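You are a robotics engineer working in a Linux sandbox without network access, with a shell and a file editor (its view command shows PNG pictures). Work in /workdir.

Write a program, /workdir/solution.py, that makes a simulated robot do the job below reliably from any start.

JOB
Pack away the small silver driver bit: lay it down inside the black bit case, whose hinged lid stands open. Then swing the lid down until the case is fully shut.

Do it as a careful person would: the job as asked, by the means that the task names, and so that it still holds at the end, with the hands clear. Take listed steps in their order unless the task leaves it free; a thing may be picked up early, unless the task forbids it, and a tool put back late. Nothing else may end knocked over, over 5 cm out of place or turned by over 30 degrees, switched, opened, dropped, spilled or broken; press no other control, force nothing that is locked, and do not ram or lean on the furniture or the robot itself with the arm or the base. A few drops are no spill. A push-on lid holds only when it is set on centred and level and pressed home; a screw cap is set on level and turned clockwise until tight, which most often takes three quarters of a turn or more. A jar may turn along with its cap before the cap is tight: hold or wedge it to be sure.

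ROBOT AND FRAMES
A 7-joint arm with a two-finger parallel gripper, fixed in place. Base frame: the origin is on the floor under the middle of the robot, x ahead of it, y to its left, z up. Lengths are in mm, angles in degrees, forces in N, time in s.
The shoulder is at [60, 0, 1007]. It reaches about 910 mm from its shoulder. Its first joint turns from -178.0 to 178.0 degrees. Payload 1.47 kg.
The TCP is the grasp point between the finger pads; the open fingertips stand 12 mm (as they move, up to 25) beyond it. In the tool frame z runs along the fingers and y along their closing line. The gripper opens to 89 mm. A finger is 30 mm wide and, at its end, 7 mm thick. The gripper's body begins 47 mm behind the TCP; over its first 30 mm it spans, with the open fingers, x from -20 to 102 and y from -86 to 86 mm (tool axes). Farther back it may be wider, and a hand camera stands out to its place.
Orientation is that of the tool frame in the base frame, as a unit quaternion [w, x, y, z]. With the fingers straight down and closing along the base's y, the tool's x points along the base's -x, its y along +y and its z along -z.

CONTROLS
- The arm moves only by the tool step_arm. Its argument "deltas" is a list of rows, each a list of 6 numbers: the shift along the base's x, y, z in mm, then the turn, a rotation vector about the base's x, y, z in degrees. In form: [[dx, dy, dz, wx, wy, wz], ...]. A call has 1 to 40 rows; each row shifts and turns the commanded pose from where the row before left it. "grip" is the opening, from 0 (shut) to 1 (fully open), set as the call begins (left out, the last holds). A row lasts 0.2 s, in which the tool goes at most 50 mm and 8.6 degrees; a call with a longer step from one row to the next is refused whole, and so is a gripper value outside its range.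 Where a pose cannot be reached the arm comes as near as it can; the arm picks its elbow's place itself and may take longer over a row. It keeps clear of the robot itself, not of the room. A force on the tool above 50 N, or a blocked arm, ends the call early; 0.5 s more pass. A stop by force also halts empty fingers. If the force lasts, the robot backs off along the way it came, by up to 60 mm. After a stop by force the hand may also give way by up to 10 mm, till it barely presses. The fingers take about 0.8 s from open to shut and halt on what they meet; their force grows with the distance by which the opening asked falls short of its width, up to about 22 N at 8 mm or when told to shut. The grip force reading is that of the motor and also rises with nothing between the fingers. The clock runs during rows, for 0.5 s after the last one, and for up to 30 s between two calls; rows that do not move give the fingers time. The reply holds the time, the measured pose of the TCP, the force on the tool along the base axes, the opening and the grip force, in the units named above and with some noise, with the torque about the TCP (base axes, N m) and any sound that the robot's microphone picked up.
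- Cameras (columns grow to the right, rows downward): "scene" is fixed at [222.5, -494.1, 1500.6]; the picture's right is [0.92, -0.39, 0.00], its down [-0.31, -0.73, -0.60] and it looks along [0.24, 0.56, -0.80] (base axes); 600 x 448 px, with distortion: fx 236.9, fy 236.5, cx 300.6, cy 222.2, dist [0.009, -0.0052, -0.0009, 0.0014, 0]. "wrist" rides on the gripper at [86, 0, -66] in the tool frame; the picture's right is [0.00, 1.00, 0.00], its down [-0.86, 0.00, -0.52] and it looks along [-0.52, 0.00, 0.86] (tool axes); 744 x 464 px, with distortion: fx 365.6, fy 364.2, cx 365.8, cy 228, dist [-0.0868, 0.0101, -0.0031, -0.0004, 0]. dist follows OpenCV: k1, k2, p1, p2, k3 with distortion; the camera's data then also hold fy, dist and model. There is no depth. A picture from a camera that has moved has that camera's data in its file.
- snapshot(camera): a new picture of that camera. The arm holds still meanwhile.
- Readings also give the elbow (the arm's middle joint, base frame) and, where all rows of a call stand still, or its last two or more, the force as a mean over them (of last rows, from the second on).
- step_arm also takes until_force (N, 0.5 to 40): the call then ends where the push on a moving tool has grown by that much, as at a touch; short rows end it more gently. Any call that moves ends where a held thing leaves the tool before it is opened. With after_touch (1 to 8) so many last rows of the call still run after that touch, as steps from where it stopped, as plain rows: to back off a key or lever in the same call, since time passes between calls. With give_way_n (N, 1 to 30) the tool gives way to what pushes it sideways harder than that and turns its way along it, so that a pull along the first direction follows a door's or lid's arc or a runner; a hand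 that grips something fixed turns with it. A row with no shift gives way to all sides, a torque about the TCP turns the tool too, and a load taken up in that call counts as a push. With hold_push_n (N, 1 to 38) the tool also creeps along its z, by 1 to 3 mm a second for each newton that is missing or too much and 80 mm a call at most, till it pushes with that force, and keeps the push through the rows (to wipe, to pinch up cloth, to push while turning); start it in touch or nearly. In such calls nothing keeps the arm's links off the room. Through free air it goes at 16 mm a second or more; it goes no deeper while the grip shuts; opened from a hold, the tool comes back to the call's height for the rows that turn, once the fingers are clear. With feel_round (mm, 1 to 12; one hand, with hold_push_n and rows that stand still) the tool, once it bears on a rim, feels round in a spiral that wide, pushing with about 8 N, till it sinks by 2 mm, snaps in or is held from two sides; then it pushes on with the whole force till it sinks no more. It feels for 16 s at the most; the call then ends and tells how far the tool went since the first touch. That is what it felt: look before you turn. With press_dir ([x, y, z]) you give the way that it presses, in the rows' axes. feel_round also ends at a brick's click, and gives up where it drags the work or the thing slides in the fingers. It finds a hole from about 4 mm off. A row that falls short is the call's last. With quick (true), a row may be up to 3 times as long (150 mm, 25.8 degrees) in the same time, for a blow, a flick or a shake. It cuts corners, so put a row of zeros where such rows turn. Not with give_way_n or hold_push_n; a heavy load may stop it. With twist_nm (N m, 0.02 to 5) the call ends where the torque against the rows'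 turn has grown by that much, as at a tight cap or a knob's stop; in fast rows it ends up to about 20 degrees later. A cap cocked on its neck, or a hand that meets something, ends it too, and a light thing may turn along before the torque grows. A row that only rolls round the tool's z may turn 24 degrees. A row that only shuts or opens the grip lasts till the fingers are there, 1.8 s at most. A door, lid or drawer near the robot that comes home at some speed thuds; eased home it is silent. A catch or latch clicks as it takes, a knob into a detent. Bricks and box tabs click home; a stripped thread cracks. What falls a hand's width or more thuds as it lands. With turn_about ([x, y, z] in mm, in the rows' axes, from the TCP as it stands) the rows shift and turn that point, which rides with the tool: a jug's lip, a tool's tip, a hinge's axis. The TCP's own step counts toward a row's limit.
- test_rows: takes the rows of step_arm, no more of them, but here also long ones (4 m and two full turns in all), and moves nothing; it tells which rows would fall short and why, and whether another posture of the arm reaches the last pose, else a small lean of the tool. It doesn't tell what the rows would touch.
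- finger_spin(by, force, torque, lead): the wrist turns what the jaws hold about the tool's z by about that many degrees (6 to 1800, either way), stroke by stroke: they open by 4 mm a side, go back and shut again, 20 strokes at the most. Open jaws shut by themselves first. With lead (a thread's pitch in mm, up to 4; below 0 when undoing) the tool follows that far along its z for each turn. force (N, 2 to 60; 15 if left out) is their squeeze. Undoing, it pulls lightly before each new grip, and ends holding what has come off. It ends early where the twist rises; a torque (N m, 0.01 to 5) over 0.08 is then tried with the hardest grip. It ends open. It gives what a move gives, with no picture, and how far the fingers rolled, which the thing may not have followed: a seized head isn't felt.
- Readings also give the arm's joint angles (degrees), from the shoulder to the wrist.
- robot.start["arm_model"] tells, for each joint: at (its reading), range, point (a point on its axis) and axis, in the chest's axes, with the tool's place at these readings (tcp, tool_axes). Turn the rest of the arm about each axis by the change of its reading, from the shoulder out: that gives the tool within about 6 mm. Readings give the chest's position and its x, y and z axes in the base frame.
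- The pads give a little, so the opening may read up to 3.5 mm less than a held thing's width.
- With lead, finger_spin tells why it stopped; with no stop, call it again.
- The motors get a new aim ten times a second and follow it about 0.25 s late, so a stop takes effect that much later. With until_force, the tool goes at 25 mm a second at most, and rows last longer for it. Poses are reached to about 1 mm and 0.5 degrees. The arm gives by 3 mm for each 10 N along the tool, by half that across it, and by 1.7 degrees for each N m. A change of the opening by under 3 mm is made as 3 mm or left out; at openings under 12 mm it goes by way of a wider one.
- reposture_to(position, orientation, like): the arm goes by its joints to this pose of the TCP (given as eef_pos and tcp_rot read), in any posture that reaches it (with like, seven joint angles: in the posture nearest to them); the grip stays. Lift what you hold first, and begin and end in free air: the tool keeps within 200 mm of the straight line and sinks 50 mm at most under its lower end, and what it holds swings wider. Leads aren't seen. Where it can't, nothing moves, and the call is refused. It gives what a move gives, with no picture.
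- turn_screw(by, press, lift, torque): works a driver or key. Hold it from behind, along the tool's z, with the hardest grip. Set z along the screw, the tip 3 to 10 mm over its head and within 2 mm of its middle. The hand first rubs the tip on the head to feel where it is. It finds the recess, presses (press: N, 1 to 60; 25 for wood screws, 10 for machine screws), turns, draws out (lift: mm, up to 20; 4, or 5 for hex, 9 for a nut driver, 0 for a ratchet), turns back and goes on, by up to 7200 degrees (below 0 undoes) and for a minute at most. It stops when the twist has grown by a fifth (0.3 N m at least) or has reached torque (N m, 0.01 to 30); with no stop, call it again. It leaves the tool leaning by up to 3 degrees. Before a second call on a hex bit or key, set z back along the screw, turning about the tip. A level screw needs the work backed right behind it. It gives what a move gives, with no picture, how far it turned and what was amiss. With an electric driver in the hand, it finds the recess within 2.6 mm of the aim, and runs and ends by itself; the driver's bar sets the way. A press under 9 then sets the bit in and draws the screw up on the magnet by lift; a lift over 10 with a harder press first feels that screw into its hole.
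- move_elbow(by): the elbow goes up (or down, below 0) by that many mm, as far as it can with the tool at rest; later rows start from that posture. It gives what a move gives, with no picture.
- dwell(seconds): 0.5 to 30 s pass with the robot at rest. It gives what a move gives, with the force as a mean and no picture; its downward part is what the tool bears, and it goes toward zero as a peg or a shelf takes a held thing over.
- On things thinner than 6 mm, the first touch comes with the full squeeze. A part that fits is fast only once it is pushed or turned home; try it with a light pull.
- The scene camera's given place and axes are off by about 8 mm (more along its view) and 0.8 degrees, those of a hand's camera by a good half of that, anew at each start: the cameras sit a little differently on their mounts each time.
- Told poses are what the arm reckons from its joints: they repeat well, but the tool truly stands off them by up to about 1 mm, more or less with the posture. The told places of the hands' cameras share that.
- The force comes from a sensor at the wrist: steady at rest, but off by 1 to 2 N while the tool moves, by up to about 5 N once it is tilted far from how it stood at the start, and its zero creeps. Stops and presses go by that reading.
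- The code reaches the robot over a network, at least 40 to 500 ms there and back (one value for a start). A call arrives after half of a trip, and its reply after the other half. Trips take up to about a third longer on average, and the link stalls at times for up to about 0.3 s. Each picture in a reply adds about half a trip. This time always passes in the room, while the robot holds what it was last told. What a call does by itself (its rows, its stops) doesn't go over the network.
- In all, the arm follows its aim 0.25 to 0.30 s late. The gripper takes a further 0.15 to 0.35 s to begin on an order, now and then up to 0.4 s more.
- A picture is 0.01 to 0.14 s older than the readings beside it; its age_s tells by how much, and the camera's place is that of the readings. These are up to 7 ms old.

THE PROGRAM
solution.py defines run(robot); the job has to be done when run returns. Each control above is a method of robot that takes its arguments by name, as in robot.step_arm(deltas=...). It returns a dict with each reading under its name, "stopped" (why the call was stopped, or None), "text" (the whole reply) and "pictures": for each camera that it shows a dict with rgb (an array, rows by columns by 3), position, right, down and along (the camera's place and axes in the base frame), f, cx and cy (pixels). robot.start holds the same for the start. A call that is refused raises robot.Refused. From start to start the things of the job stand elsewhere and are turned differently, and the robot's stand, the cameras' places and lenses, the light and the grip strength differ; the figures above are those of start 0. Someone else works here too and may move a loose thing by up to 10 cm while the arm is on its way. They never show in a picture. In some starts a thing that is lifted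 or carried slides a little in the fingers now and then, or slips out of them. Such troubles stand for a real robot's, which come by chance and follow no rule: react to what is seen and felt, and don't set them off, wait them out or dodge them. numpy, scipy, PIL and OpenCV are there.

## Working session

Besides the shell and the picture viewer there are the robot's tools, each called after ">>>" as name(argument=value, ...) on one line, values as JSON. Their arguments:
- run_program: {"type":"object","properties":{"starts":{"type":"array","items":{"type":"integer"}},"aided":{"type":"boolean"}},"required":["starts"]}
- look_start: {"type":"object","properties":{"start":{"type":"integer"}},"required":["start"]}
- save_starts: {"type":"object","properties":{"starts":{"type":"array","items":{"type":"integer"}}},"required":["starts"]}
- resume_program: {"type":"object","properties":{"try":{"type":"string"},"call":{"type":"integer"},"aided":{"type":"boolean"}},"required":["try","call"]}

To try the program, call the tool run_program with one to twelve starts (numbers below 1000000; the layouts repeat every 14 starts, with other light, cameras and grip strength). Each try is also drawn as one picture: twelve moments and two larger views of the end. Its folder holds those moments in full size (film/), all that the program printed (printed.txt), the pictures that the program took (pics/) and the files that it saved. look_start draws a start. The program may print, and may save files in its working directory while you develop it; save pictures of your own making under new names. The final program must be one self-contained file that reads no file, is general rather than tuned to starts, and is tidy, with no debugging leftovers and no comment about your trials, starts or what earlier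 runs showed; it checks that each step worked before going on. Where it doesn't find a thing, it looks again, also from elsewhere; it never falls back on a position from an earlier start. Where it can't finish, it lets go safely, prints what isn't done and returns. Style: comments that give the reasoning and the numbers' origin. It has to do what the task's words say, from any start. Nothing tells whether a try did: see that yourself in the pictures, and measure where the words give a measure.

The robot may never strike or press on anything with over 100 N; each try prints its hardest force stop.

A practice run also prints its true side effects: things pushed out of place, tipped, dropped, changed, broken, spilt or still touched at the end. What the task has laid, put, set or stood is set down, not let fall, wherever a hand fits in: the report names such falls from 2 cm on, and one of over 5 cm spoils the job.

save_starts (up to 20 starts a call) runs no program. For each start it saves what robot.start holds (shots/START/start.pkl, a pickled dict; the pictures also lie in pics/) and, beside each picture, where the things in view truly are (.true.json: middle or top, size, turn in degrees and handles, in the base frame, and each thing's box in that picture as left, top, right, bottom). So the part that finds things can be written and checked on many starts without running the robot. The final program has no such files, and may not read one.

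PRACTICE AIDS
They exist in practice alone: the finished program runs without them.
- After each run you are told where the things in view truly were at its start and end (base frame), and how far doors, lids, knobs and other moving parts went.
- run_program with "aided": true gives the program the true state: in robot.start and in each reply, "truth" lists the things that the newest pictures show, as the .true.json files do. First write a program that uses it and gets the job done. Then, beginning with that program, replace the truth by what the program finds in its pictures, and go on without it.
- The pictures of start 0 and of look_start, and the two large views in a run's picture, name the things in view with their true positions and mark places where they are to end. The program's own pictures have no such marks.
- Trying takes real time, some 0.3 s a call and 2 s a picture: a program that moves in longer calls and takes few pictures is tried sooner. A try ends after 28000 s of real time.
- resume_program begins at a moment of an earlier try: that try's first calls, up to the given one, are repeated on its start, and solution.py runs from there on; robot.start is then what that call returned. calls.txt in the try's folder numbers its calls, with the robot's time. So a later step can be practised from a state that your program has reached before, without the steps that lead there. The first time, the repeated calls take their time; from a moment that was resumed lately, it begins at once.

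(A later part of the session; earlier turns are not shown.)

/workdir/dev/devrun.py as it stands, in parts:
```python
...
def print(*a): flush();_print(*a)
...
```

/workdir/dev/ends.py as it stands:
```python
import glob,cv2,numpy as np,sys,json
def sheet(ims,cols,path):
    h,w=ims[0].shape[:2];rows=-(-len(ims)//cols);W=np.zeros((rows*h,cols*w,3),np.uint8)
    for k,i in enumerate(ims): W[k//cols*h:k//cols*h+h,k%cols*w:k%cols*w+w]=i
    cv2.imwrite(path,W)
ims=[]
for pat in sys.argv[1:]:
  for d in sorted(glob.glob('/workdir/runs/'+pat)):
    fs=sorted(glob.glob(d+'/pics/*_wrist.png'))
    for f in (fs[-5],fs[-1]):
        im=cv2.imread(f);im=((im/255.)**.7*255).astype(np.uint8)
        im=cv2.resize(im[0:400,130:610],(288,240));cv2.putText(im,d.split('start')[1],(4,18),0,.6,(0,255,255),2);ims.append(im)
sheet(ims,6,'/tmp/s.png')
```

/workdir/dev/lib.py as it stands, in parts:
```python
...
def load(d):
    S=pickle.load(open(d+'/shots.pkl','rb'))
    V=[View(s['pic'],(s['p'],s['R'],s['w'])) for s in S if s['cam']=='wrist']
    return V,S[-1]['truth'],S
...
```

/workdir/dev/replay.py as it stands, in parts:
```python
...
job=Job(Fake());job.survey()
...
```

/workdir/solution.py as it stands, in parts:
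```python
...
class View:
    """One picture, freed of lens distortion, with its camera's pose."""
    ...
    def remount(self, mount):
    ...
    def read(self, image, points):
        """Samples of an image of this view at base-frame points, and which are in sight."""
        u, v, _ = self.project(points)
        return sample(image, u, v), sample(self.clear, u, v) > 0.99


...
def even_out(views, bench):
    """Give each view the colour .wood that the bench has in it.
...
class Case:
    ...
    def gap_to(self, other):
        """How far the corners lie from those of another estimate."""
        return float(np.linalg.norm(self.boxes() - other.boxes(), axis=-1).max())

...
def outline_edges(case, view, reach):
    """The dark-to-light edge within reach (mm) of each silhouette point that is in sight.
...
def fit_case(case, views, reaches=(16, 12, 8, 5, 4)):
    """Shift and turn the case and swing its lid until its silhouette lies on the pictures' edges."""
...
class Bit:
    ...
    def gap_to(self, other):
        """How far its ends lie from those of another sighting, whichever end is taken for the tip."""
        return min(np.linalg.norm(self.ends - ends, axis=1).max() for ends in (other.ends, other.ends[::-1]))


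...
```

View /tmp/a.png

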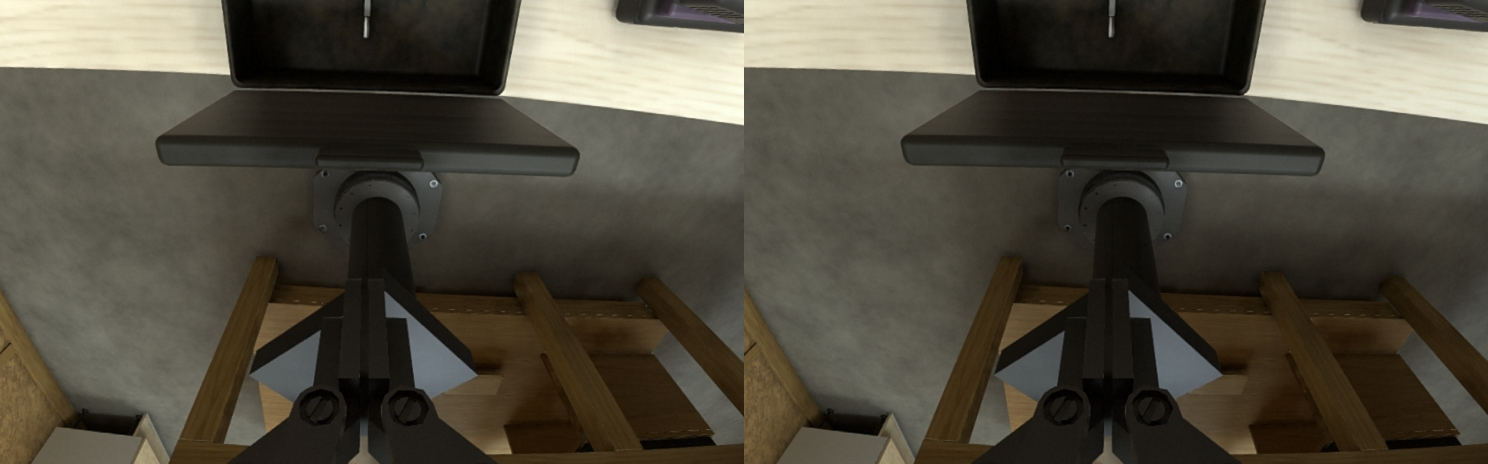

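>>> run_program(starts=[734570,40426,88817,250007,527700,66037,701,3344,91125,158002,808080,999331])

```text
start 734570: the program ran to its end; ended at 185 s after 60 calls; force stops 0; side effects: none; picture: runs/031_start734570/film.png
truly, at the start (base frame, mm): driver bit middle [481.0, -526.0, 918.0], turned 34.0 degrees; bit case top [521.0, -337.0, 919.0], turned -135.0 degrees; bit case lid middle [561.0, -378.0, 1016.0], turned to 90.1 degrees (shut 0.0, open 105.0); spray trigger middle [238.0, -625.0, 1155.0], turned to -0.0 degrees (shut 0.0, open 20.0); spray bottle middle [211.0, -652.0, 1062.0], turned -135.0 degrees
truly, at the end (base frame, mm): bit case lid middle [521.0, -337.0, 972.0], turned to -0.0 degrees (shut 0.0, open 105.0); spray trigger middle [238.0, -625.0, 1155.0], turned to -0.0 degrees (shut 0.0, open 20.0); pack five release button middle [402.0, -527.0, 982.0], slid to -0.0 (shut 0.0, open 4.0); battery pack middle [361.0, -561.0, 990.0], turned -140.0 degrees; bit case middle [521.0, -337.0, 940.0], turned -135.0 degrees; pack four release button middle [392.0, -522.0, 948.0], slid to -0.0 (shut 0.0, open 4.0); battery pack middle [357.0, -562.0, 940.0], turned -131.0 degrees; battery charger middle [563.0, -554.0, 944.0], turned -135.0 degrees
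truly, parts that move: bit case lid turns from 0 (shut) to 105 (open) degrees: 90.1 at the start, -0 to 90.1 on the way, -0 at the end; spray trigger turns from 0 (shut) to 20 (open) degrees: -0 at the start, -0 to -0 on the way, -0 at the end; pack five release button slides from 0 (shut) to 4 (open) mm: -0 at the start, -0 to -0 on the way, -0 at the end; pack four release button slides from 0 (shut) to 4 (open) mm: -0 at the start, -0 to -0 on the way, -0 at the end; pack one release button slides from 0 (shut) to 4 (open) mm: -0 at the start, -0 to -0 on the way, -0 at the end; router switch slides from 0 (shut) to 12 (open) mm: 0 at the start, 0 to 0 on the way, 0 at the end; router bit turns from 0 (shut) to 360 (open) degrees: 0 at the start, 0 to 0 on the way, 0 at the end
The bit lies in the case and the lid is shut.

start 40426: the program ran to its end; ended at 167 s after 61 calls; force stops 0; side effects: none; picture: runs/031_start40426/film.png
truly, at the start (base frame, mm): driver bit middle [621.0, -190.0, 918.0], turned -165.0 degrees; bit case top [671.0, 40.0, 919.0], turned 91.0 degrees; bit case lid middle [614.0, 39.0, 1016.0], turned to 90.1 degrees (shut 0.0, open 105.0); spray trigger middle [660.0, -323.0, 1155.0], turned to -0.0 degrees (shut 0.0, open 20.0); spray bottle middle [660.0, -362.0, 1062.0], turned -90.0 degrees; battery pack middle [702.0, -192.0, 990.0], turned -95.0 degrees; pack five release button middle [707.0, -139.0, 982.0], slid to -0.0 (shut 0.0, open 4.0); pack four release button middle [696.0, -142.0, 948.0], slid to -0.0 (shut 0.0, open 4.0); battery pack middle [700.0, -195.0, 940.0], turned -86.0 degrees
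truly, at the end (base frame, mm): bit case lid middle [672.0, 40.0, 972.0], turned to -0.0 degrees (shut 0.0, open 105.0); pack five release button middle [707.0, -139.0, 982.0], slid to -0.0 (shut 0.0, open 4.0); battery pack middle [702.0, -192.0, 990.0], turned -95.0 degrees; pack four release button middle [696.0, -142.0, 948.0], slid to -0.0 (shut 0.0, open 4.0); bit case middle [671.0, 40.0, 940.0], turned 92.0 degrees; battery pack middle [700.0, -195.0, 940.0], turned -86.0 degrees; spray bottle middle [660.0, -362.0, 1062.0], turned -90.0 degrees
truly, parts that move: bit case lid turns from 0 (shut) to 105 (open) degrees: 90.1 at the start, -0 to 90.1 on the way, -0 at the end; spray trigger turns from 0 (shut) to 20 (open) degrees: -0 at the start, -0 to -0 on the way, -0 at the end; pack five release button slides from 0 (shut) to 4 (open) mm: -0 at the start, -0 to -0 on the way, -0 at the end; pack four release button slides from 0 (shut) to 4 (open) mm: -0 at the start, -0 to -0 on the way, -0 at the end; router switch slides from 0 (shut) to 12 (open) mm: 0 at the start, 0 to 0 on the way, 0 at the end; pack one release button slides from 0 (shut) to 4 (open) mm: -0 at the start, -0 to -0 on the way, -0 at the end
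The bit lies in the case and the lid is shut.

start 88817: the program ran to its end; ended at 160 s after 60 calls; force stops 0; side effects: none; picture: runs/031_start88817/film.png
truly, at the start (base frame, mm): driver bit middle [423.0, -462.0, 918.0], turned -7.0 degrees; bit case top [517.0, -375.0, 919.0], turned -23.0 degrees; bit case lid middle [539.0, -323.0, 1016.0], turned to 90.1 degrees (shut 0.0, open 105.0)
truly, at the end (base frame, mm): bit case lid middle [517.0, -376.0, 972.0], turned to -0.0 degrees (shut 0.0, open 105.0); pack five release button middle [402.0, -527.0, 982.0], slid to -0.0 (shut 0.0, open 4.0); battery pack middle [361.0, -561.0, 990.0], turned -140.0 degrees; pack four release button middle [392.0, -522.0, 948.0], slid to -0.0 (shut 0.0, open 4.0); bit case middle [517.0, -376.0, 940.0], turned -23.0 degrees; battery pack middle [357.0, -562.0, 940.0], turned -131.0 degrees; spray bottle middle [211.0, -652.0, 1062.0], turned -135.0 degrees; battery charger middle [563.0, -554.0, 944.0], turned -135.0 degrees
truly, parts that move: bit case lid turns from 0 (shut) to 105 (open) degrees: 90.1 at the start, -0 to 90.1 on the way, -0 at the end; pack five release button slides from 0 (shut) to 4 (open) mm: -0 at the start, -0 to -0 on the way, -0 at the end; pack four release button slides from 0 (shut) to 4 (open) mm: -0 at the start, -0 to -0 on the way, -0 at the end; spray trigger turns from 0 (shut) to 20 (open) degrees: -0 at the start, -0 to -0 on the way, -0 at the end; router bit turns from 0 (shut) to 360 (open) degrees: 0 at the start, 0 to 0 on the way, 0 at the end; router switch slides from 0 (shut) to 12 (open) mm: 0 at the start, 0 to 0 on the way, 0 at the end
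The bit lies in the case and the lid is shut.

start 250007: the program ran to its end; ended at 155 s after 60 calls; force stops 0; side effects: none; picture: runs/031_start250007/film.png
truly, at the start (base frame, mm): driver bit middle [407.0, -512.0, 918.0], turned -78.0 degrees; bit case top [492.0, -385.0, 919.0], turned -121.0 degrees; bit case lid middle [540.0, -414.0, 1016.0], turned to 90.0 degrees (shut 0.0, open 105.0); spray trigger middle [203.0, -660.0, 1155.0], turned to -0.0 degrees (shut 0.0, open 20.0)
truly, at the end (base frame, mm): bit case lid middle [492.0, -385.0, 972.0], turned to -0.0 degrees (shut 0.0, open 105.0); spray trigger middle [203.0, -660.0, 1155.0], turned to -0.0 degrees (shut 0.0, open 20.0); pack five release button middle [366.0, -562.0, 982.0], slid to -0.0 (shut 0.0, open 4.0); battery pack middle [326.0, -596.0, 990.0], turned -140.0 degrees; bit case middle [492.0, -385.0, 940.0], turned -121.0 degrees; pack four release button middle [357.0, -558.0, 948.0], slid to -0.0 (shut 0.0, open 4.0); battery pack middle [322.0, -598.0, 940.0], turned -131.0 degrees; battery charger middle [527.0, -590.0, 944.0], turned -135.0 degrees
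truly, parts that move: bit case lid turns from 0 (shut) to 105 (open) degrees: 90 at the start, -0 to 90.1 on the way, -0 at the end; spray trigger turns from 0 (shut) to 20 (open) degrees: -0 at the start, -0 to -0 on the way, -0 at the end; pack five release button slides from 0 (shut) to 4 (open) mm: -0 at the start, -0 to -0 on the way, -0 at the end; pack four release button slides from 0 (shut) to 4 (open) mm: -0 at the start, -0 to -0 on the way, -0 at the end; router switch slides from 0 (shut) to 12 (open) mm: 0 at the start, 0 to 0 on the way, 0 at the end; pack one release button slides from 0 (shut) to 4 (open) mm: -0 at the start, -0 to -0 on the way, -0 at the end
The bit lies in the case and the lid is shut.

start 527700: the program ran to its end; ended at 150 s after 60 calls; force stops 0; side effects: none; picture: runs/031_start527700/film.png
truly, at the start (base frame, mm): driver bit middle [447.0, -461.0, 918.0], turned -35.0 degrees; bit case top [549.0, -340.0, 919.0], turned -46.0 degrees; bit case lid middle [590.0, -300.0, 1016.0], turned to 90.1 degrees (shut 0.0, open 105.0); pack five release button middle [366.0, -492.0, 982.0], slid to -0.0 (shut 0.0, open 4.0); battery pack middle [326.0, -526.0, 990.0], turned -140.0 degrees; pack four release button middle [356.0, -487.0, 948.0], slid to -0.0 (shut 0.0, open 4.0); bit case middle [549.0, -340.0, 940.0], turned -46.0 degrees; battery pack middle [322.0, -527.0, 940.0], turned -131.0 degrees
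truly, at the end (base frame, mm): bit case lid middle [549.0, -341.0, 972.0], turned to -0.0 degrees (shut 0.0, open 105.0); pack five release button middle [366.0, -492.0, 982.0], slid to -0.0 (shut 0.0, open 4.0); battery pack middle [326.0, -526.0, 990.0], turned -140.0 degrees; pack four release button middle [356.0, -487.0, 948.0], slid to -0.0 (shut 0.0, open 4.0); bit case middle [550.0, -341.0, 940.0], turned -46.0 degrees; battery pack middle [322.0, -527.0, 940.0], turned -131.0 degrees; battery charger middle [527.0, -519.0, 944.0], turned -135.0 degrees
truly, parts that move: bit case lid turns from 0 (shut) to 105 (open) degrees: 90.1 at the start, -0 to 90.1 on the way, -0 at the end; pack five release button slides from 0 (shut) to 4 (open) mm: -0 at the start, -0 to -0 on the way, -0 at the end; pack four release button slides from 0 (shut) to 4 (open) mm: -0 at the start, -0 to -0 on the way, -0 at the end; spray trigger turns from 0 (shut) to 20 (open) degrees: -0 at the start, -0 to -0 on the way, -0 at the end; pack one release button slides from 0 (shut) to 4 (open) mm: -0 at the start, -0 to -0 on the way, -0 at the end; router switch slides from 0 (shut) to 12 (open) mm: 0 at the start, 0 to 0 on the way, 0 at the end; fixings box latch turns from 0 (shut) to 100 (open) degrees: 0 at the start, 0 to 0 on the way, 0 at the end
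The bit lies in the case and the lid is shut.

start 66037: the program ran to its end; ended at 149 s after 60 calls; force stops 0; side effects: none; picture: runs/031_start66037/film.png
truly, at the start (base frame, mm): driver bit middle [337.0, -402.0, 918.0], turned -17.0 degrees; bit case top [492.0, -314.0, 919.0], turned -121.0 degrees; bit case lid middle [540.0, -343.0, 1016.0], turned to 90.0 degrees (shut 0.0, open 105.0); bit case middle [492.0, -314.0, 940.0], turned -121.0 degrees; pack five release button middle [366.0, -492.0, 982.0], slid to -0.0 (shut 0.0, open 4.0); pack four release button middle [356.0, -487.0, 948.0], slid to -0.0 (shut 0.0, open 4.0); battery pack middle [326.0, -526.0, 990.0], turned -140.0 degrees; timber wedge middle [705.0, -200.0, 944.0], turned -131.0 degrees
truly, at the end (base frame, mm): bit case lid middle [492.0, -314.0, 972.0], turned to -0.0 degrees (shut 0.0, open 105.0); pack five release button middle [366.0, -492.0, 982.0], slid to -0.0 (shut 0.0, open 4.0); battery pack middle [326.0, -526.0, 990.0], turned -140.0 degrees; bit case middle [492.0, -314.0, 940.0], turned -121.0 degrees; pack four release button middle [356.0, -487.0, 948.0], slid to -0.0 (shut 0.0, open 4.0); battery pack middle [322.0, -527.0, 940.0], turned -131.0 degrees; battery charger middle [527.0, -519.0, 944.0], turned -135.0 degrees; spray bottle middle [175.0, -617.0, 1062.0], turned -135.0 degrees
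truly, parts that move: bit case lid turns from 0 (shut) to 105 (open) degrees: 90 at the start, -0 to 90 on the way, -0 at the end; pack five release button slides from 0 (shut) to 4 (open) mm: -0 at the start, -0 to -0 on the way, -0 at the end; pack four release button slides from 0 (shut) to 4 (open) mm: -0 at the start, -0 to -0 on the way, -0 at the end; spray trigger turns from 0 (shut) to 20 (open) degrees: -0 at the start, -0 to -0 on the way, -0 at the end; router bit turns from 0 (shut) to 360 (open) degrees: 0 at the start, 0 to 0 on the way, 0 at the end; router switch slides from 0 (shut) to 12 (open) mm: 0 at the start, 0 to 0 on the way, 0 at the end; pack one release button slides from 0 (shut) to 4 (open) mm: -0 at the start, -0 to -0 on the way, -0 at the end
The bit lies in the case and the lid is shut.

start 701: the program ran to its end; ended at 156 s after 60 calls; force stops 0; side effects: none; picture: runs/031_start701/film.png
truly, at the start (base frame, mm): driver bit middle [423.0, -462.0, 918.0], turned -7.0 degrees; bit case top [517.0, -375.0, 919.0], turned -23.0 degrees; bit case lid middle [539.0, -323.0, 1016.0], turned to 90.1 degrees (shut 0.0, open 105.0); bit case middle [517.0, -375.0, 940.0], turned -23.0 degrees
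truly, at the end (base frame, mm): bit case lid middle [517.0, -376.0, 972.0], turned to -0.0 degrees (shut 0.0, open 105.0); pack five release button middle [402.0, -527.0, 982.0], slid to -0.0 (shut 0.0, open 4.0); battery pack middle [361.0, -561.0, 990.0], turned -140.0 degrees; pack four release button middle [392.0, -522.0, 948.0], slid to -0.0 (shut 0.0, open 4.0); bit case middle [517.0, -376.0, 940.0], turned -23.0 degrees; battery pack middle [357.0, -562.0, 940.0], turned -131.0 degrees; spray bottle middle [211.0, -652.0, 1062.0], turned -135.0 degrees; battery charger middle [563.0, -554.0, 944.0], turned -135.0 degrees
truly, parts that move: bit case lid turns from 0 (shut) to 105 (open) degrees: 90.1 at the start, -0 to 90.1 on the way, -0 at the end; pack five release button slides from 0 (shut) to 4 (open) mm: -0 at the start, -0 to -0 on the way, -0 at the end; pack four release button slides from 0 (shut) to 4 (open) mm: -0 at the start, -0 to -0 on the way, -0 at the end; spray trigger turns from 0 (shut) to 20 (open) degrees: -0 at the start, -0 to -0 on the way, -0 at the end; router switch slides from 0 (shut) to 12 (open) mm: 0 at the start, 0 to 0 on the way, 0 at the end; pack one release button slides from 0 (shut) to 4 (open) mm: -0 at the start, -0 to -0 on the way, -0 at the end
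The bit lies in the case and the lid is shut.

start 3344: the program ran to its end; ended at 152 s after 60 calls; force stops 0; side effects: none; picture: runs/031_start3344/film.png
truly, at the start (base frame, mm): driver bit middle [447.0, -461.0, 918.0], turned -35.0 degrees; bit case top [549.0, -340.0, 919.0], turned -46.0 degrees; bit case lid middle [590.0, -300.0, 1016.0], turned to 90.1 degrees (shut 0.0, open 105.0); spray trigger middle [203.0, -589.0, 1155.0], turned to -0.0 degrees (shut 0.0, open 20.0); spray bottle middle [175.0, -617.0, 1062.0], turned -135.0 degrees; battery pack middle [326.0, -526.0, 990.0], turned -140.0 degrees; pack five release button middle [366.0, -492.0, 982.0], slid to -0.0 (shut 0.0, open 4.0); battery pack middle [322.0, -527.0, 940.0], turned -131.0 degrees; pack four release button middle [357.0, -487.0, 948.0], slid to -0.0 (shut 0.0, open 4.0); pack one release button middle [83.0, -750.0, 948.0], slid to -0.0 (shut 0.0, open 4.0)
truly, at the end (base frame, mm): bit case lid middle [549.0, -341.0, 972.0], turned to -0.0 degrees (shut 0.0, open 105.0); pack five release button middle [366.0, -492.0, 982.0], slid to -0.0 (shut 0.0, open 4.0); spray trigger middle [203.0, -589.0, 1155.0], turned to -0.0 degrees (shut 0.0, open 20.0); battery pack middle [326.0, -526.0, 990.0], turned -140.0 degrees; pack four release button middle [357.0, -487.0, 948.0], slid to -0.0 (shut 0.0, open 4.0); bit case middle [550.0, -340.0, 940.0], turned -46.0 degrees; battery pack middle [322.0, -527.0, 940.0], turned -131.0 degrees; battery charger middle [527.0, -519.0, 944.0], turned -135.0 degrees
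truly, parts that move: bit case lid turns from 0 (shut) to 105 (open) degrees: 90.1 at the start, -0 to 90.2 on the way, -0 at the end; spray trigger turns from 0 (shut) to 20 (open) degrees: -0 at the start, -0 to -0 on the way, -0 at the end; pack five release button slides from 0 (shut) to 4 (open) mm: -0 at the start, -0 to -0 on the way, -0 at the end; pack four release button slides from 0 (shut) to 4 (open) mm: -0 at the start, -0 to -0 on the way, -0 at the end; pack one release button slides from 0 (shut) to 4 (open) mm: -0 at the start, -0 to -0 on the way, -0 at the end; router switch slides from 0 (shut) to 12 (open) mm: 0 at the start, 0 to 0 on the way, 0 at the end; router bit turns from 0 (shut) to 360 (open) degrees: 0 at the start, 0 to 0 on the way, 0 at the end
The bit lies in the case and the lid is shut.

start 91125: the program ran to its end; ended at 151 s after 60 calls; force stops 0; side effects: none; picture: runs/031_start91125/film.png
truly, at the start (base frame, mm): driver bit middle [337.0, -402.0, 918.0], turned -17.0 degrees; bit case top [492.0, -314.0, 919.0], turned -121.0 degrees; bit case lid middle [540.0, -343.0, 1016.0], turned to 90.0 degrees (shut 0.0, open 105.0); bit case middle [492.0, -314.0, 940.0], turned -121.0 degrees; timber wedge middle [705.0, -200.0, 944.0], turned -131.0 degrees
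truly, at the end (base frame, mm): bit case lid middle [492.0, -314.0, 972.0], turned to -0.0 degrees (shut 0.0, open 105.0); pack five release button middle [366.0, -492.0, 982.0], slid to -0.0 (shut 0.0, open 4.0); battery pack middle [326.0, -526.0, 990.0], turned -140.0 degrees; bit case middle [492.0, -315.0, 940.0], turned -121.0 degrees; pack four release button middle [356.0, -487.0, 948.0], slid to -0.0 (shut 0.0, open 4.0); battery pack middle [322.0, -527.0, 940.0], turned -131.0 degrees; battery charger middle [527.0, -519.0, 944.0], turned -135.0 degrees; spray bottle middle [175.0, -617.0, 1062.0], turned -135.0 degrees
truly, parts that move: bit case lid turns from 0 (shut) to 105 (open) degrees: 90 at the start, -0 to 90 on the way, -0 at the end; pack five release button slides from 0 (shut) to 4 (open) mm: -0 at the start, -0 to -0 on the way, -0 at the end; pack four release button slides from 0 (shut) to 4 (open) mm: -0 at the start, -0 to -0 on the way, -0 at the end; spray trigger turns from 0 (shut) to 20 (open) degrees: -0 at the start, -0 to -0 on the way, -0 at the end; router switch slides from 0 (shut) to 12 (open) mm: 0 at the start, 0 to 0 on the way, 0 at the end
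The bit lies in the case and the lid is shut.

start 158002: the program ran to its end; ended at 157 s after 60 calls; force stops 0; side effects: none; picture: runs/031_start158002/film.png
truly, at the start (base frame, mm): driver bit middle [447.0, -461.0, 918.0], turned -35.0 degrees; bit case top [549.0, -340.0, 919.0], turned -46.0 degrees; bit case lid middle [590.0, -300.0, 1016.0], turned to 90.1 degrees (shut 0.0, open 105.0)
truly, at the end (base frame, mm): bit case top [550.0, -340.0, 919.0], turned -46.0 degrees; bit case lid middle [549.0, -341.0, 972.0], turned to -0.0 degrees (shut 0.0, open 105.0); pack five release button middle [366.0, -492.0, 982.0], slid to -0.0 (shut 0.0, open 4.0); spray trigger middle [203.0, -589.0, 1155.0], turned to -0.0 degrees (shut 0.0, open 20.0); battery pack middle [326.0, -526.0, 990.0], turned -140.0 degrees; pack four release button middle [356.0, -487.0, 948.0], slid to -0.0 (shut 0.0, open 4.0); bit case middle [550.0, -340.0, 940.0], turned -46.0 degrees; battery pack middle [322.0, -527.0, 940.0], turned -131.0 degrees; battery charger middle [527.0, -519.0, 944.0], turned -135.0 degrees
truly, parts that move: bit case lid turns from 0 (shut) to 105 (open) degrees: 90.1 at the start, -0 to 90.1 on the way, -0 at the end; pack five release button slides from 0 (shut) to 4 (open) mm: -0 at the start, -0 to -0 on the way, -0 at the end; pack four release button slides from 0 (shut) to 4 (open) mm: -0 at the start, -0 to -0 on the way, -0 at the end; spray trigger turns from 0 (shut) to 20 (open) degrees: -0 at the start, -0 to -0 on the way, -0 at the end; pack one release button slides from 0 (shut) to 4 (open) mm: -0 at the start, -0 to -0 on the way, -0 at the end; router switch slides from 0 (shut) to 12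 (open) mm: 0 at the start, 0 to 0 on the way, 0 at the end; fixings box latch turns from 0 (shut) to 100 (open) degrees: 0 at the start, 0 to 0 on the way, 0 at the end
The bit lies in the case and the lid is shut.

start 808080: the program ran to its end; ended at 156 s after 60 calls; force stops 0; side effects: none; picture: runs/031_start808080/film.png
truly, at the start (base frame, mm): driver bit middle [582.0, -453.0, 918.0], turned 85.0 degrees; bit case top [490.0, -371.0, 919.0], turned 37.0 degrees; bit case lid middle [456.0, -326.0, 1016.0], turned to 90.1 degrees (shut 0.0, open 105.0); bit case middle [490.0, -371.0, 940.0], turned 37.0 degrees; pack five release button middle [331.0, -527.0, 982.0], slid to -0.0 (shut 0.0, open 4.0); pack four release button middle [321.0, -522.0, 948.0], slid to -0.0 (shut 0.0, open 4.0); battery pack middle [290.0, -561.0, 990.0], turned -140.0 degrees; battery pack middle [286.0, -562.0, 940.0], turned -131.0 degrees
truly, at the end (base frame, mm): bit case lid middle [491.0, -372.0, 972.0], turned to -0.0 degrees (shut 0.0, open 105.0); pack five release button middle [331.0, -527.0, 982.0], slid to -0.0 (shut 0.0, open 4.0); battery pack middle [290.0, -561.0, 990.0], turned -140.0 degrees; pack four release button middle [321.0, -522.0, 948.0], slid to -0.0 (shut 0.0, open 4.0); bit case middle [490.0, -371.0, 940.0], turned 37.0 degrees; battery pack middle [286.0, -562.0, 940.0], turned -131.0 degrees; battery charger middle [492.0, -554.0, 944.0], turned -135.0 degrees
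truly, parts that move: bit case lid turns from 0 (shut) to 105 (open) degrees: 90.1 at the start, -0 to 90.1 on the way, -0 at the end; pack five release button slides from 0 (shut) to 4 (open) mm: -0 at the start, -0 to -0 on the way, -0 at the end; pack four release button slides from 0 (shut) to 4 (open) mm: -0 at the start, -0 to -0 on the way, -0 at the end; spray trigger turns from 0 (shut) to 20 (open) degrees: -0 at the start, -0 to -0 on the way, -0 at the end; pack one release button slides from 0 (shut) to 4 (open) mm: -0 at the start, -0 to -0 on the way, -0 at the end; router switch slides from 0 (shut) to 12 (open) mm: 0 at the start, 0 to 0 on the way, 0 at the end
The bit lies in the case and the lid is shut.

start 999331: the program ran to its end; ended at 211 s after 80 calls; force stops 0; side effects: none; picture: runs/031_start999331/film.png
truly, at the start (base frame, mm): driver bit middle [456.0, -520.0, 918.0], turned -114.0 degrees; bit case top [482.0, -372.0, 919.0], turned 47.0 degrees; bit case lid middle [440.0, -334.0, 1016.0], turned to 90.1 degrees (shut 0.0, open 105.0); bit case middle [482.0, -372.0, 940.0], turned 47.0 degrees; pack five release button middle [402.0, -527.0, 982.0], slid to -0.0 (shut 0.0, open 4.0); spray trigger middle [238.0, -625.0, 1155.0], turned to -0.0 degrees (shut 0.0, open 20.0); battery pack middle [361.0, -561.0, 990.0], turned -140.0 degrees; pack four release button middle [392.0, -522.0, 948.0], slid to -0.0 (shut 0.0, open 4.0); battery pack middle [357.0, -562.0, 940.0], turned -131.0 degrees
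truly, at the end (base frame, mm): bit case lid middle [483.0, -372.0, 972.0], turned to -0.0 degrees (shut 0.0, open 105.0); spray trigger middle [238.0, -625.0, 1155.0], turned to -0.0 degrees (shut 0.0, open 20.0); pack five release button middle [402.0, -527.0, 982.0], slid to -0.0 (shut 0.0, open 4.0); battery pack middle [361.0, -561.0, 990.0], turned -140.0 degrees; bit case middle [482.0, -372.0, 940.0], turned 48.0 degrees; pack four release button middle [392.0, -522.0, 948.0], slid to -0.0 (shut 0.0, open 4.0); battery pack middle [357.0, -562.0, 940.0], turned -131.0 degrees; spray bottle middle [211.0, -652.0, 1062.0], turned -135.0 degrees; battery charger middle [563.0, -555.0, 944.0], turned -135.0 degrees
truly, parts that move: bit case lid turns from 0 (shut) to 105 (open) degrees: 90.1 at the start, -0 to 90.1 on the way, -0 at the end; pack five release button slides from 0 (shut) to 4 (open) mm: -0 at the start, -0 to -0 on the way, -0 at the end; spray trigger turns from 0 (shut) to 20 (open) degrees: -0 at the start, -0 to -0 on the way, -0 at the end; pack four release button slides from 0 (shut) to 4 (open) mm: -0 at the start, -0 to -0 on the way, -0 at the end; router switch slides from 0 (shut) to 12 (open) mm: 0 at the start, 0 to 0 on the way, 0 at the end; pack one release button slides from 0 (shut) to 4 (open) mm: -0 at the start, -0 to -0 on the way, -0 at the end
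Setback: the case isn't as it was.
The bit lies in the case and the lid is shut.
```

```bash
cd /workdir; sort -k3 -n /tmp/mem.log | head -1; tail -1 /tmp/mem.log; python dev/ends.py '031_*'; cp /tmp/s.png /tmp/s31.png; cat runs/031_start999331/calls.txt | sed -n 44,58p; ls runs/031_start999331/pics | grep png | tr '\n' ' '
```

```text
08:57:44 MemAvailable: 1168048 kB oom_kill 1
09:05:38 MemAvailable: 3725392 kB oom_kill 1
44 121.0 s step_arm
45 121.2 s snapshot
46 125.7 s step_arm
47 126.0 s snapshot
48 131.8 s step_arm
49 133.1 s reposture_to
50 135.3 s step_arm
51 142.5 s step_arm
52 142.8 s snapshot
53 145.9 s step_arm
54 148.9 s step_arm
55 150.7 s reposture_to
56 151.0 s snapshot
57 153.1 s reposture_to
58 153.4 s snapshot
000_scene.png 000_wrist.png 005_wrist.png 007_wrist.png 010_wrist.png 012_wrist.png 015_wrist.png 018_wrist.png 020_wrist.png 022_wrist.png 025_wrist.png 027_wrist.png 029_wrist.png 032_wrist.png 038_wrist.png 041_wrist.png 049_wrist.png 052_wrist.png 059_wrist.png 061_wrist.png 068_wrist.png 073_wrist.png 075_wrist.png 077_wrist.png 079_wrist.png 082_wrist.png 084_wrist.png 086_wrist.png 092_wrist.png 100_wrist.png 102_wrist.png 
```

View /tmp/s31.png

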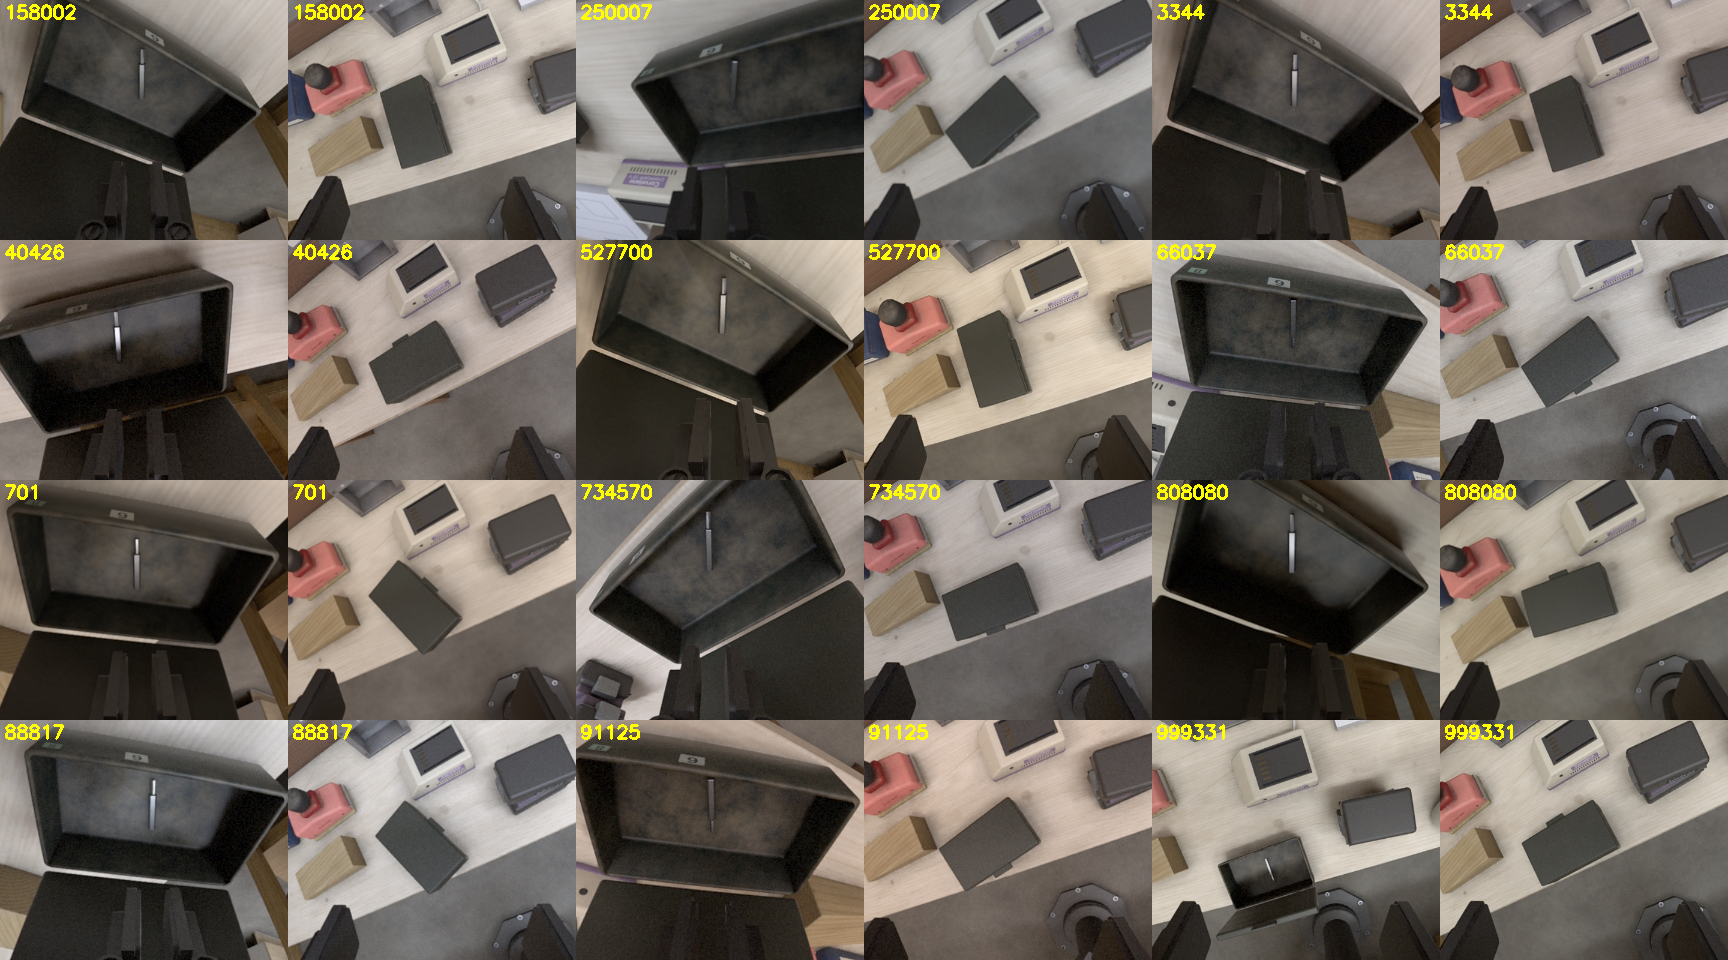

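```bash
cd /workdir; ls shots | tr '\n' ' '; echo; sed -n 1,60p dev/recs.py
```

```text
0 1 10 11 12 13 14 15 16 17 18 19 2 3 4 5 6 7 734570 8 9 
import glob,pickle
exec(open('/workdir/dev/lib.py').read())
def recviews(rec):
    out=[]
    for pic,hand,col in rec['views']:
        v=View(pic,hand);v.remount(rec['mount']);v.wood=np.float32(col);out.append(v)
    return out
def recs(pat): 
    for d in sorted(glob.glob('/workdir/runs/'+pat)):
        try: yield d,pickle.load(open(d+'/rec.pkl','rb'))
        except FileNotFoundError: pass
def sheet(ims,cols,path):
    h=max(i.shape[0] for i in ims);w=max(i.shape[1] for i in ims);rows=-(-len(ims)//cols);W=np.zeros((rows*h,cols*w,3),np.uint8)
    for k,i in enumerate(ims): W[k//cols*h:k//cols*h+i.shape[0],k%cols*w:k%cols*w+i.shape[1]]=i
    cv2.imwrite(path,W)
```

>>> save_starts(starts=[18463,999331])

```text
shots/18463: start.pkl, pics/000_scene.true.json, pics/000_wrist.true.json
shots/999331: start.pkl, pics/000_scene.true.json, pics/000_wrist.true.json
```

```bash
cd /workdir; cat > /tmp/diag.py <<'E'
import sys
sys.argv=['x','/workdir/solution.py',sys.argv[1]]
exec(open('/workdir/dev/replay.py').read())
fs=sorted(glob.glob(d+'/pics/*_wrist.png'))
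f=fs[-11]
p=json.load(open(f[:-3]+'json'));p['rgb']=cv2.imread(f)[...,::-1].copy()
arm=job.arm
axes=np.column_stack([p[k] for k in ("right","down","along")])@arm.camera_axes.T
tcp=np.array(p['position'])-axes@arm.camera_place
v=View(p,(tcp,axes,0.0));v.remount(arm.mount);even_out(job.high_views+[v],job.bench)
e=outline_edges(c,v,7);s=fit_case(c,[v],(8,5,4))
print(f,'points',len(e[0]),'clear',(e[4]>.15).sum(),'on',((e[4]>.15)&(abs(e[3])<=2.5)).sum(),'fit',s.fit,'gap',s.gap_to(c),'wood',v.wood)
E
python /tmp/diag.py runs/030_start18463 | tail -3; python /tmp/diag.py runs/031_start999331 | tail -3
```

```text
case [ 484.53 -373.03  914.5 ] 47.44 90.79 0.668 bit [ 460.35 -513.83  917.67] 244.75 0.838 relief 1012490.0
grasp [ 456.94 -521.07  919.29   64.75  -14.37    2.35] 8.30 place [ 484.53 -373.03  921.83  -42.56    9.47   10.31] carry 994.5 push [ 411.08 -305.6  1038.82  -41.3     0.      0.  ]
runs/030_start18463/pics/067_wrist.png points 55 clear 18 on 15 fit 0.4722222222222222 gap 11.624345721405751 wood [235. 229. 201.]
case [ 484.08 -371.67  914.5 ] 47.70 90.44 0.658 bit [ 460.24 -512.48  917.67] 245.25 0.844 relief 902048.0
grasp [ 456.89 -519.75  919.29   65.25  -14.39    2.23] 8.43 place [ 484.08 -371.67  921.83  -42.3     9.42   10.36] carry 994.5 push [ 410.82 -305.01 1039.13  -41.25    0.      0.  ]
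runs/031_start999331/pics/068_wrist.png points 53 clear 18 on 14 fit 0.5205479452054794 gap 9.12844754785915 wood [220. 210. 192.]
```

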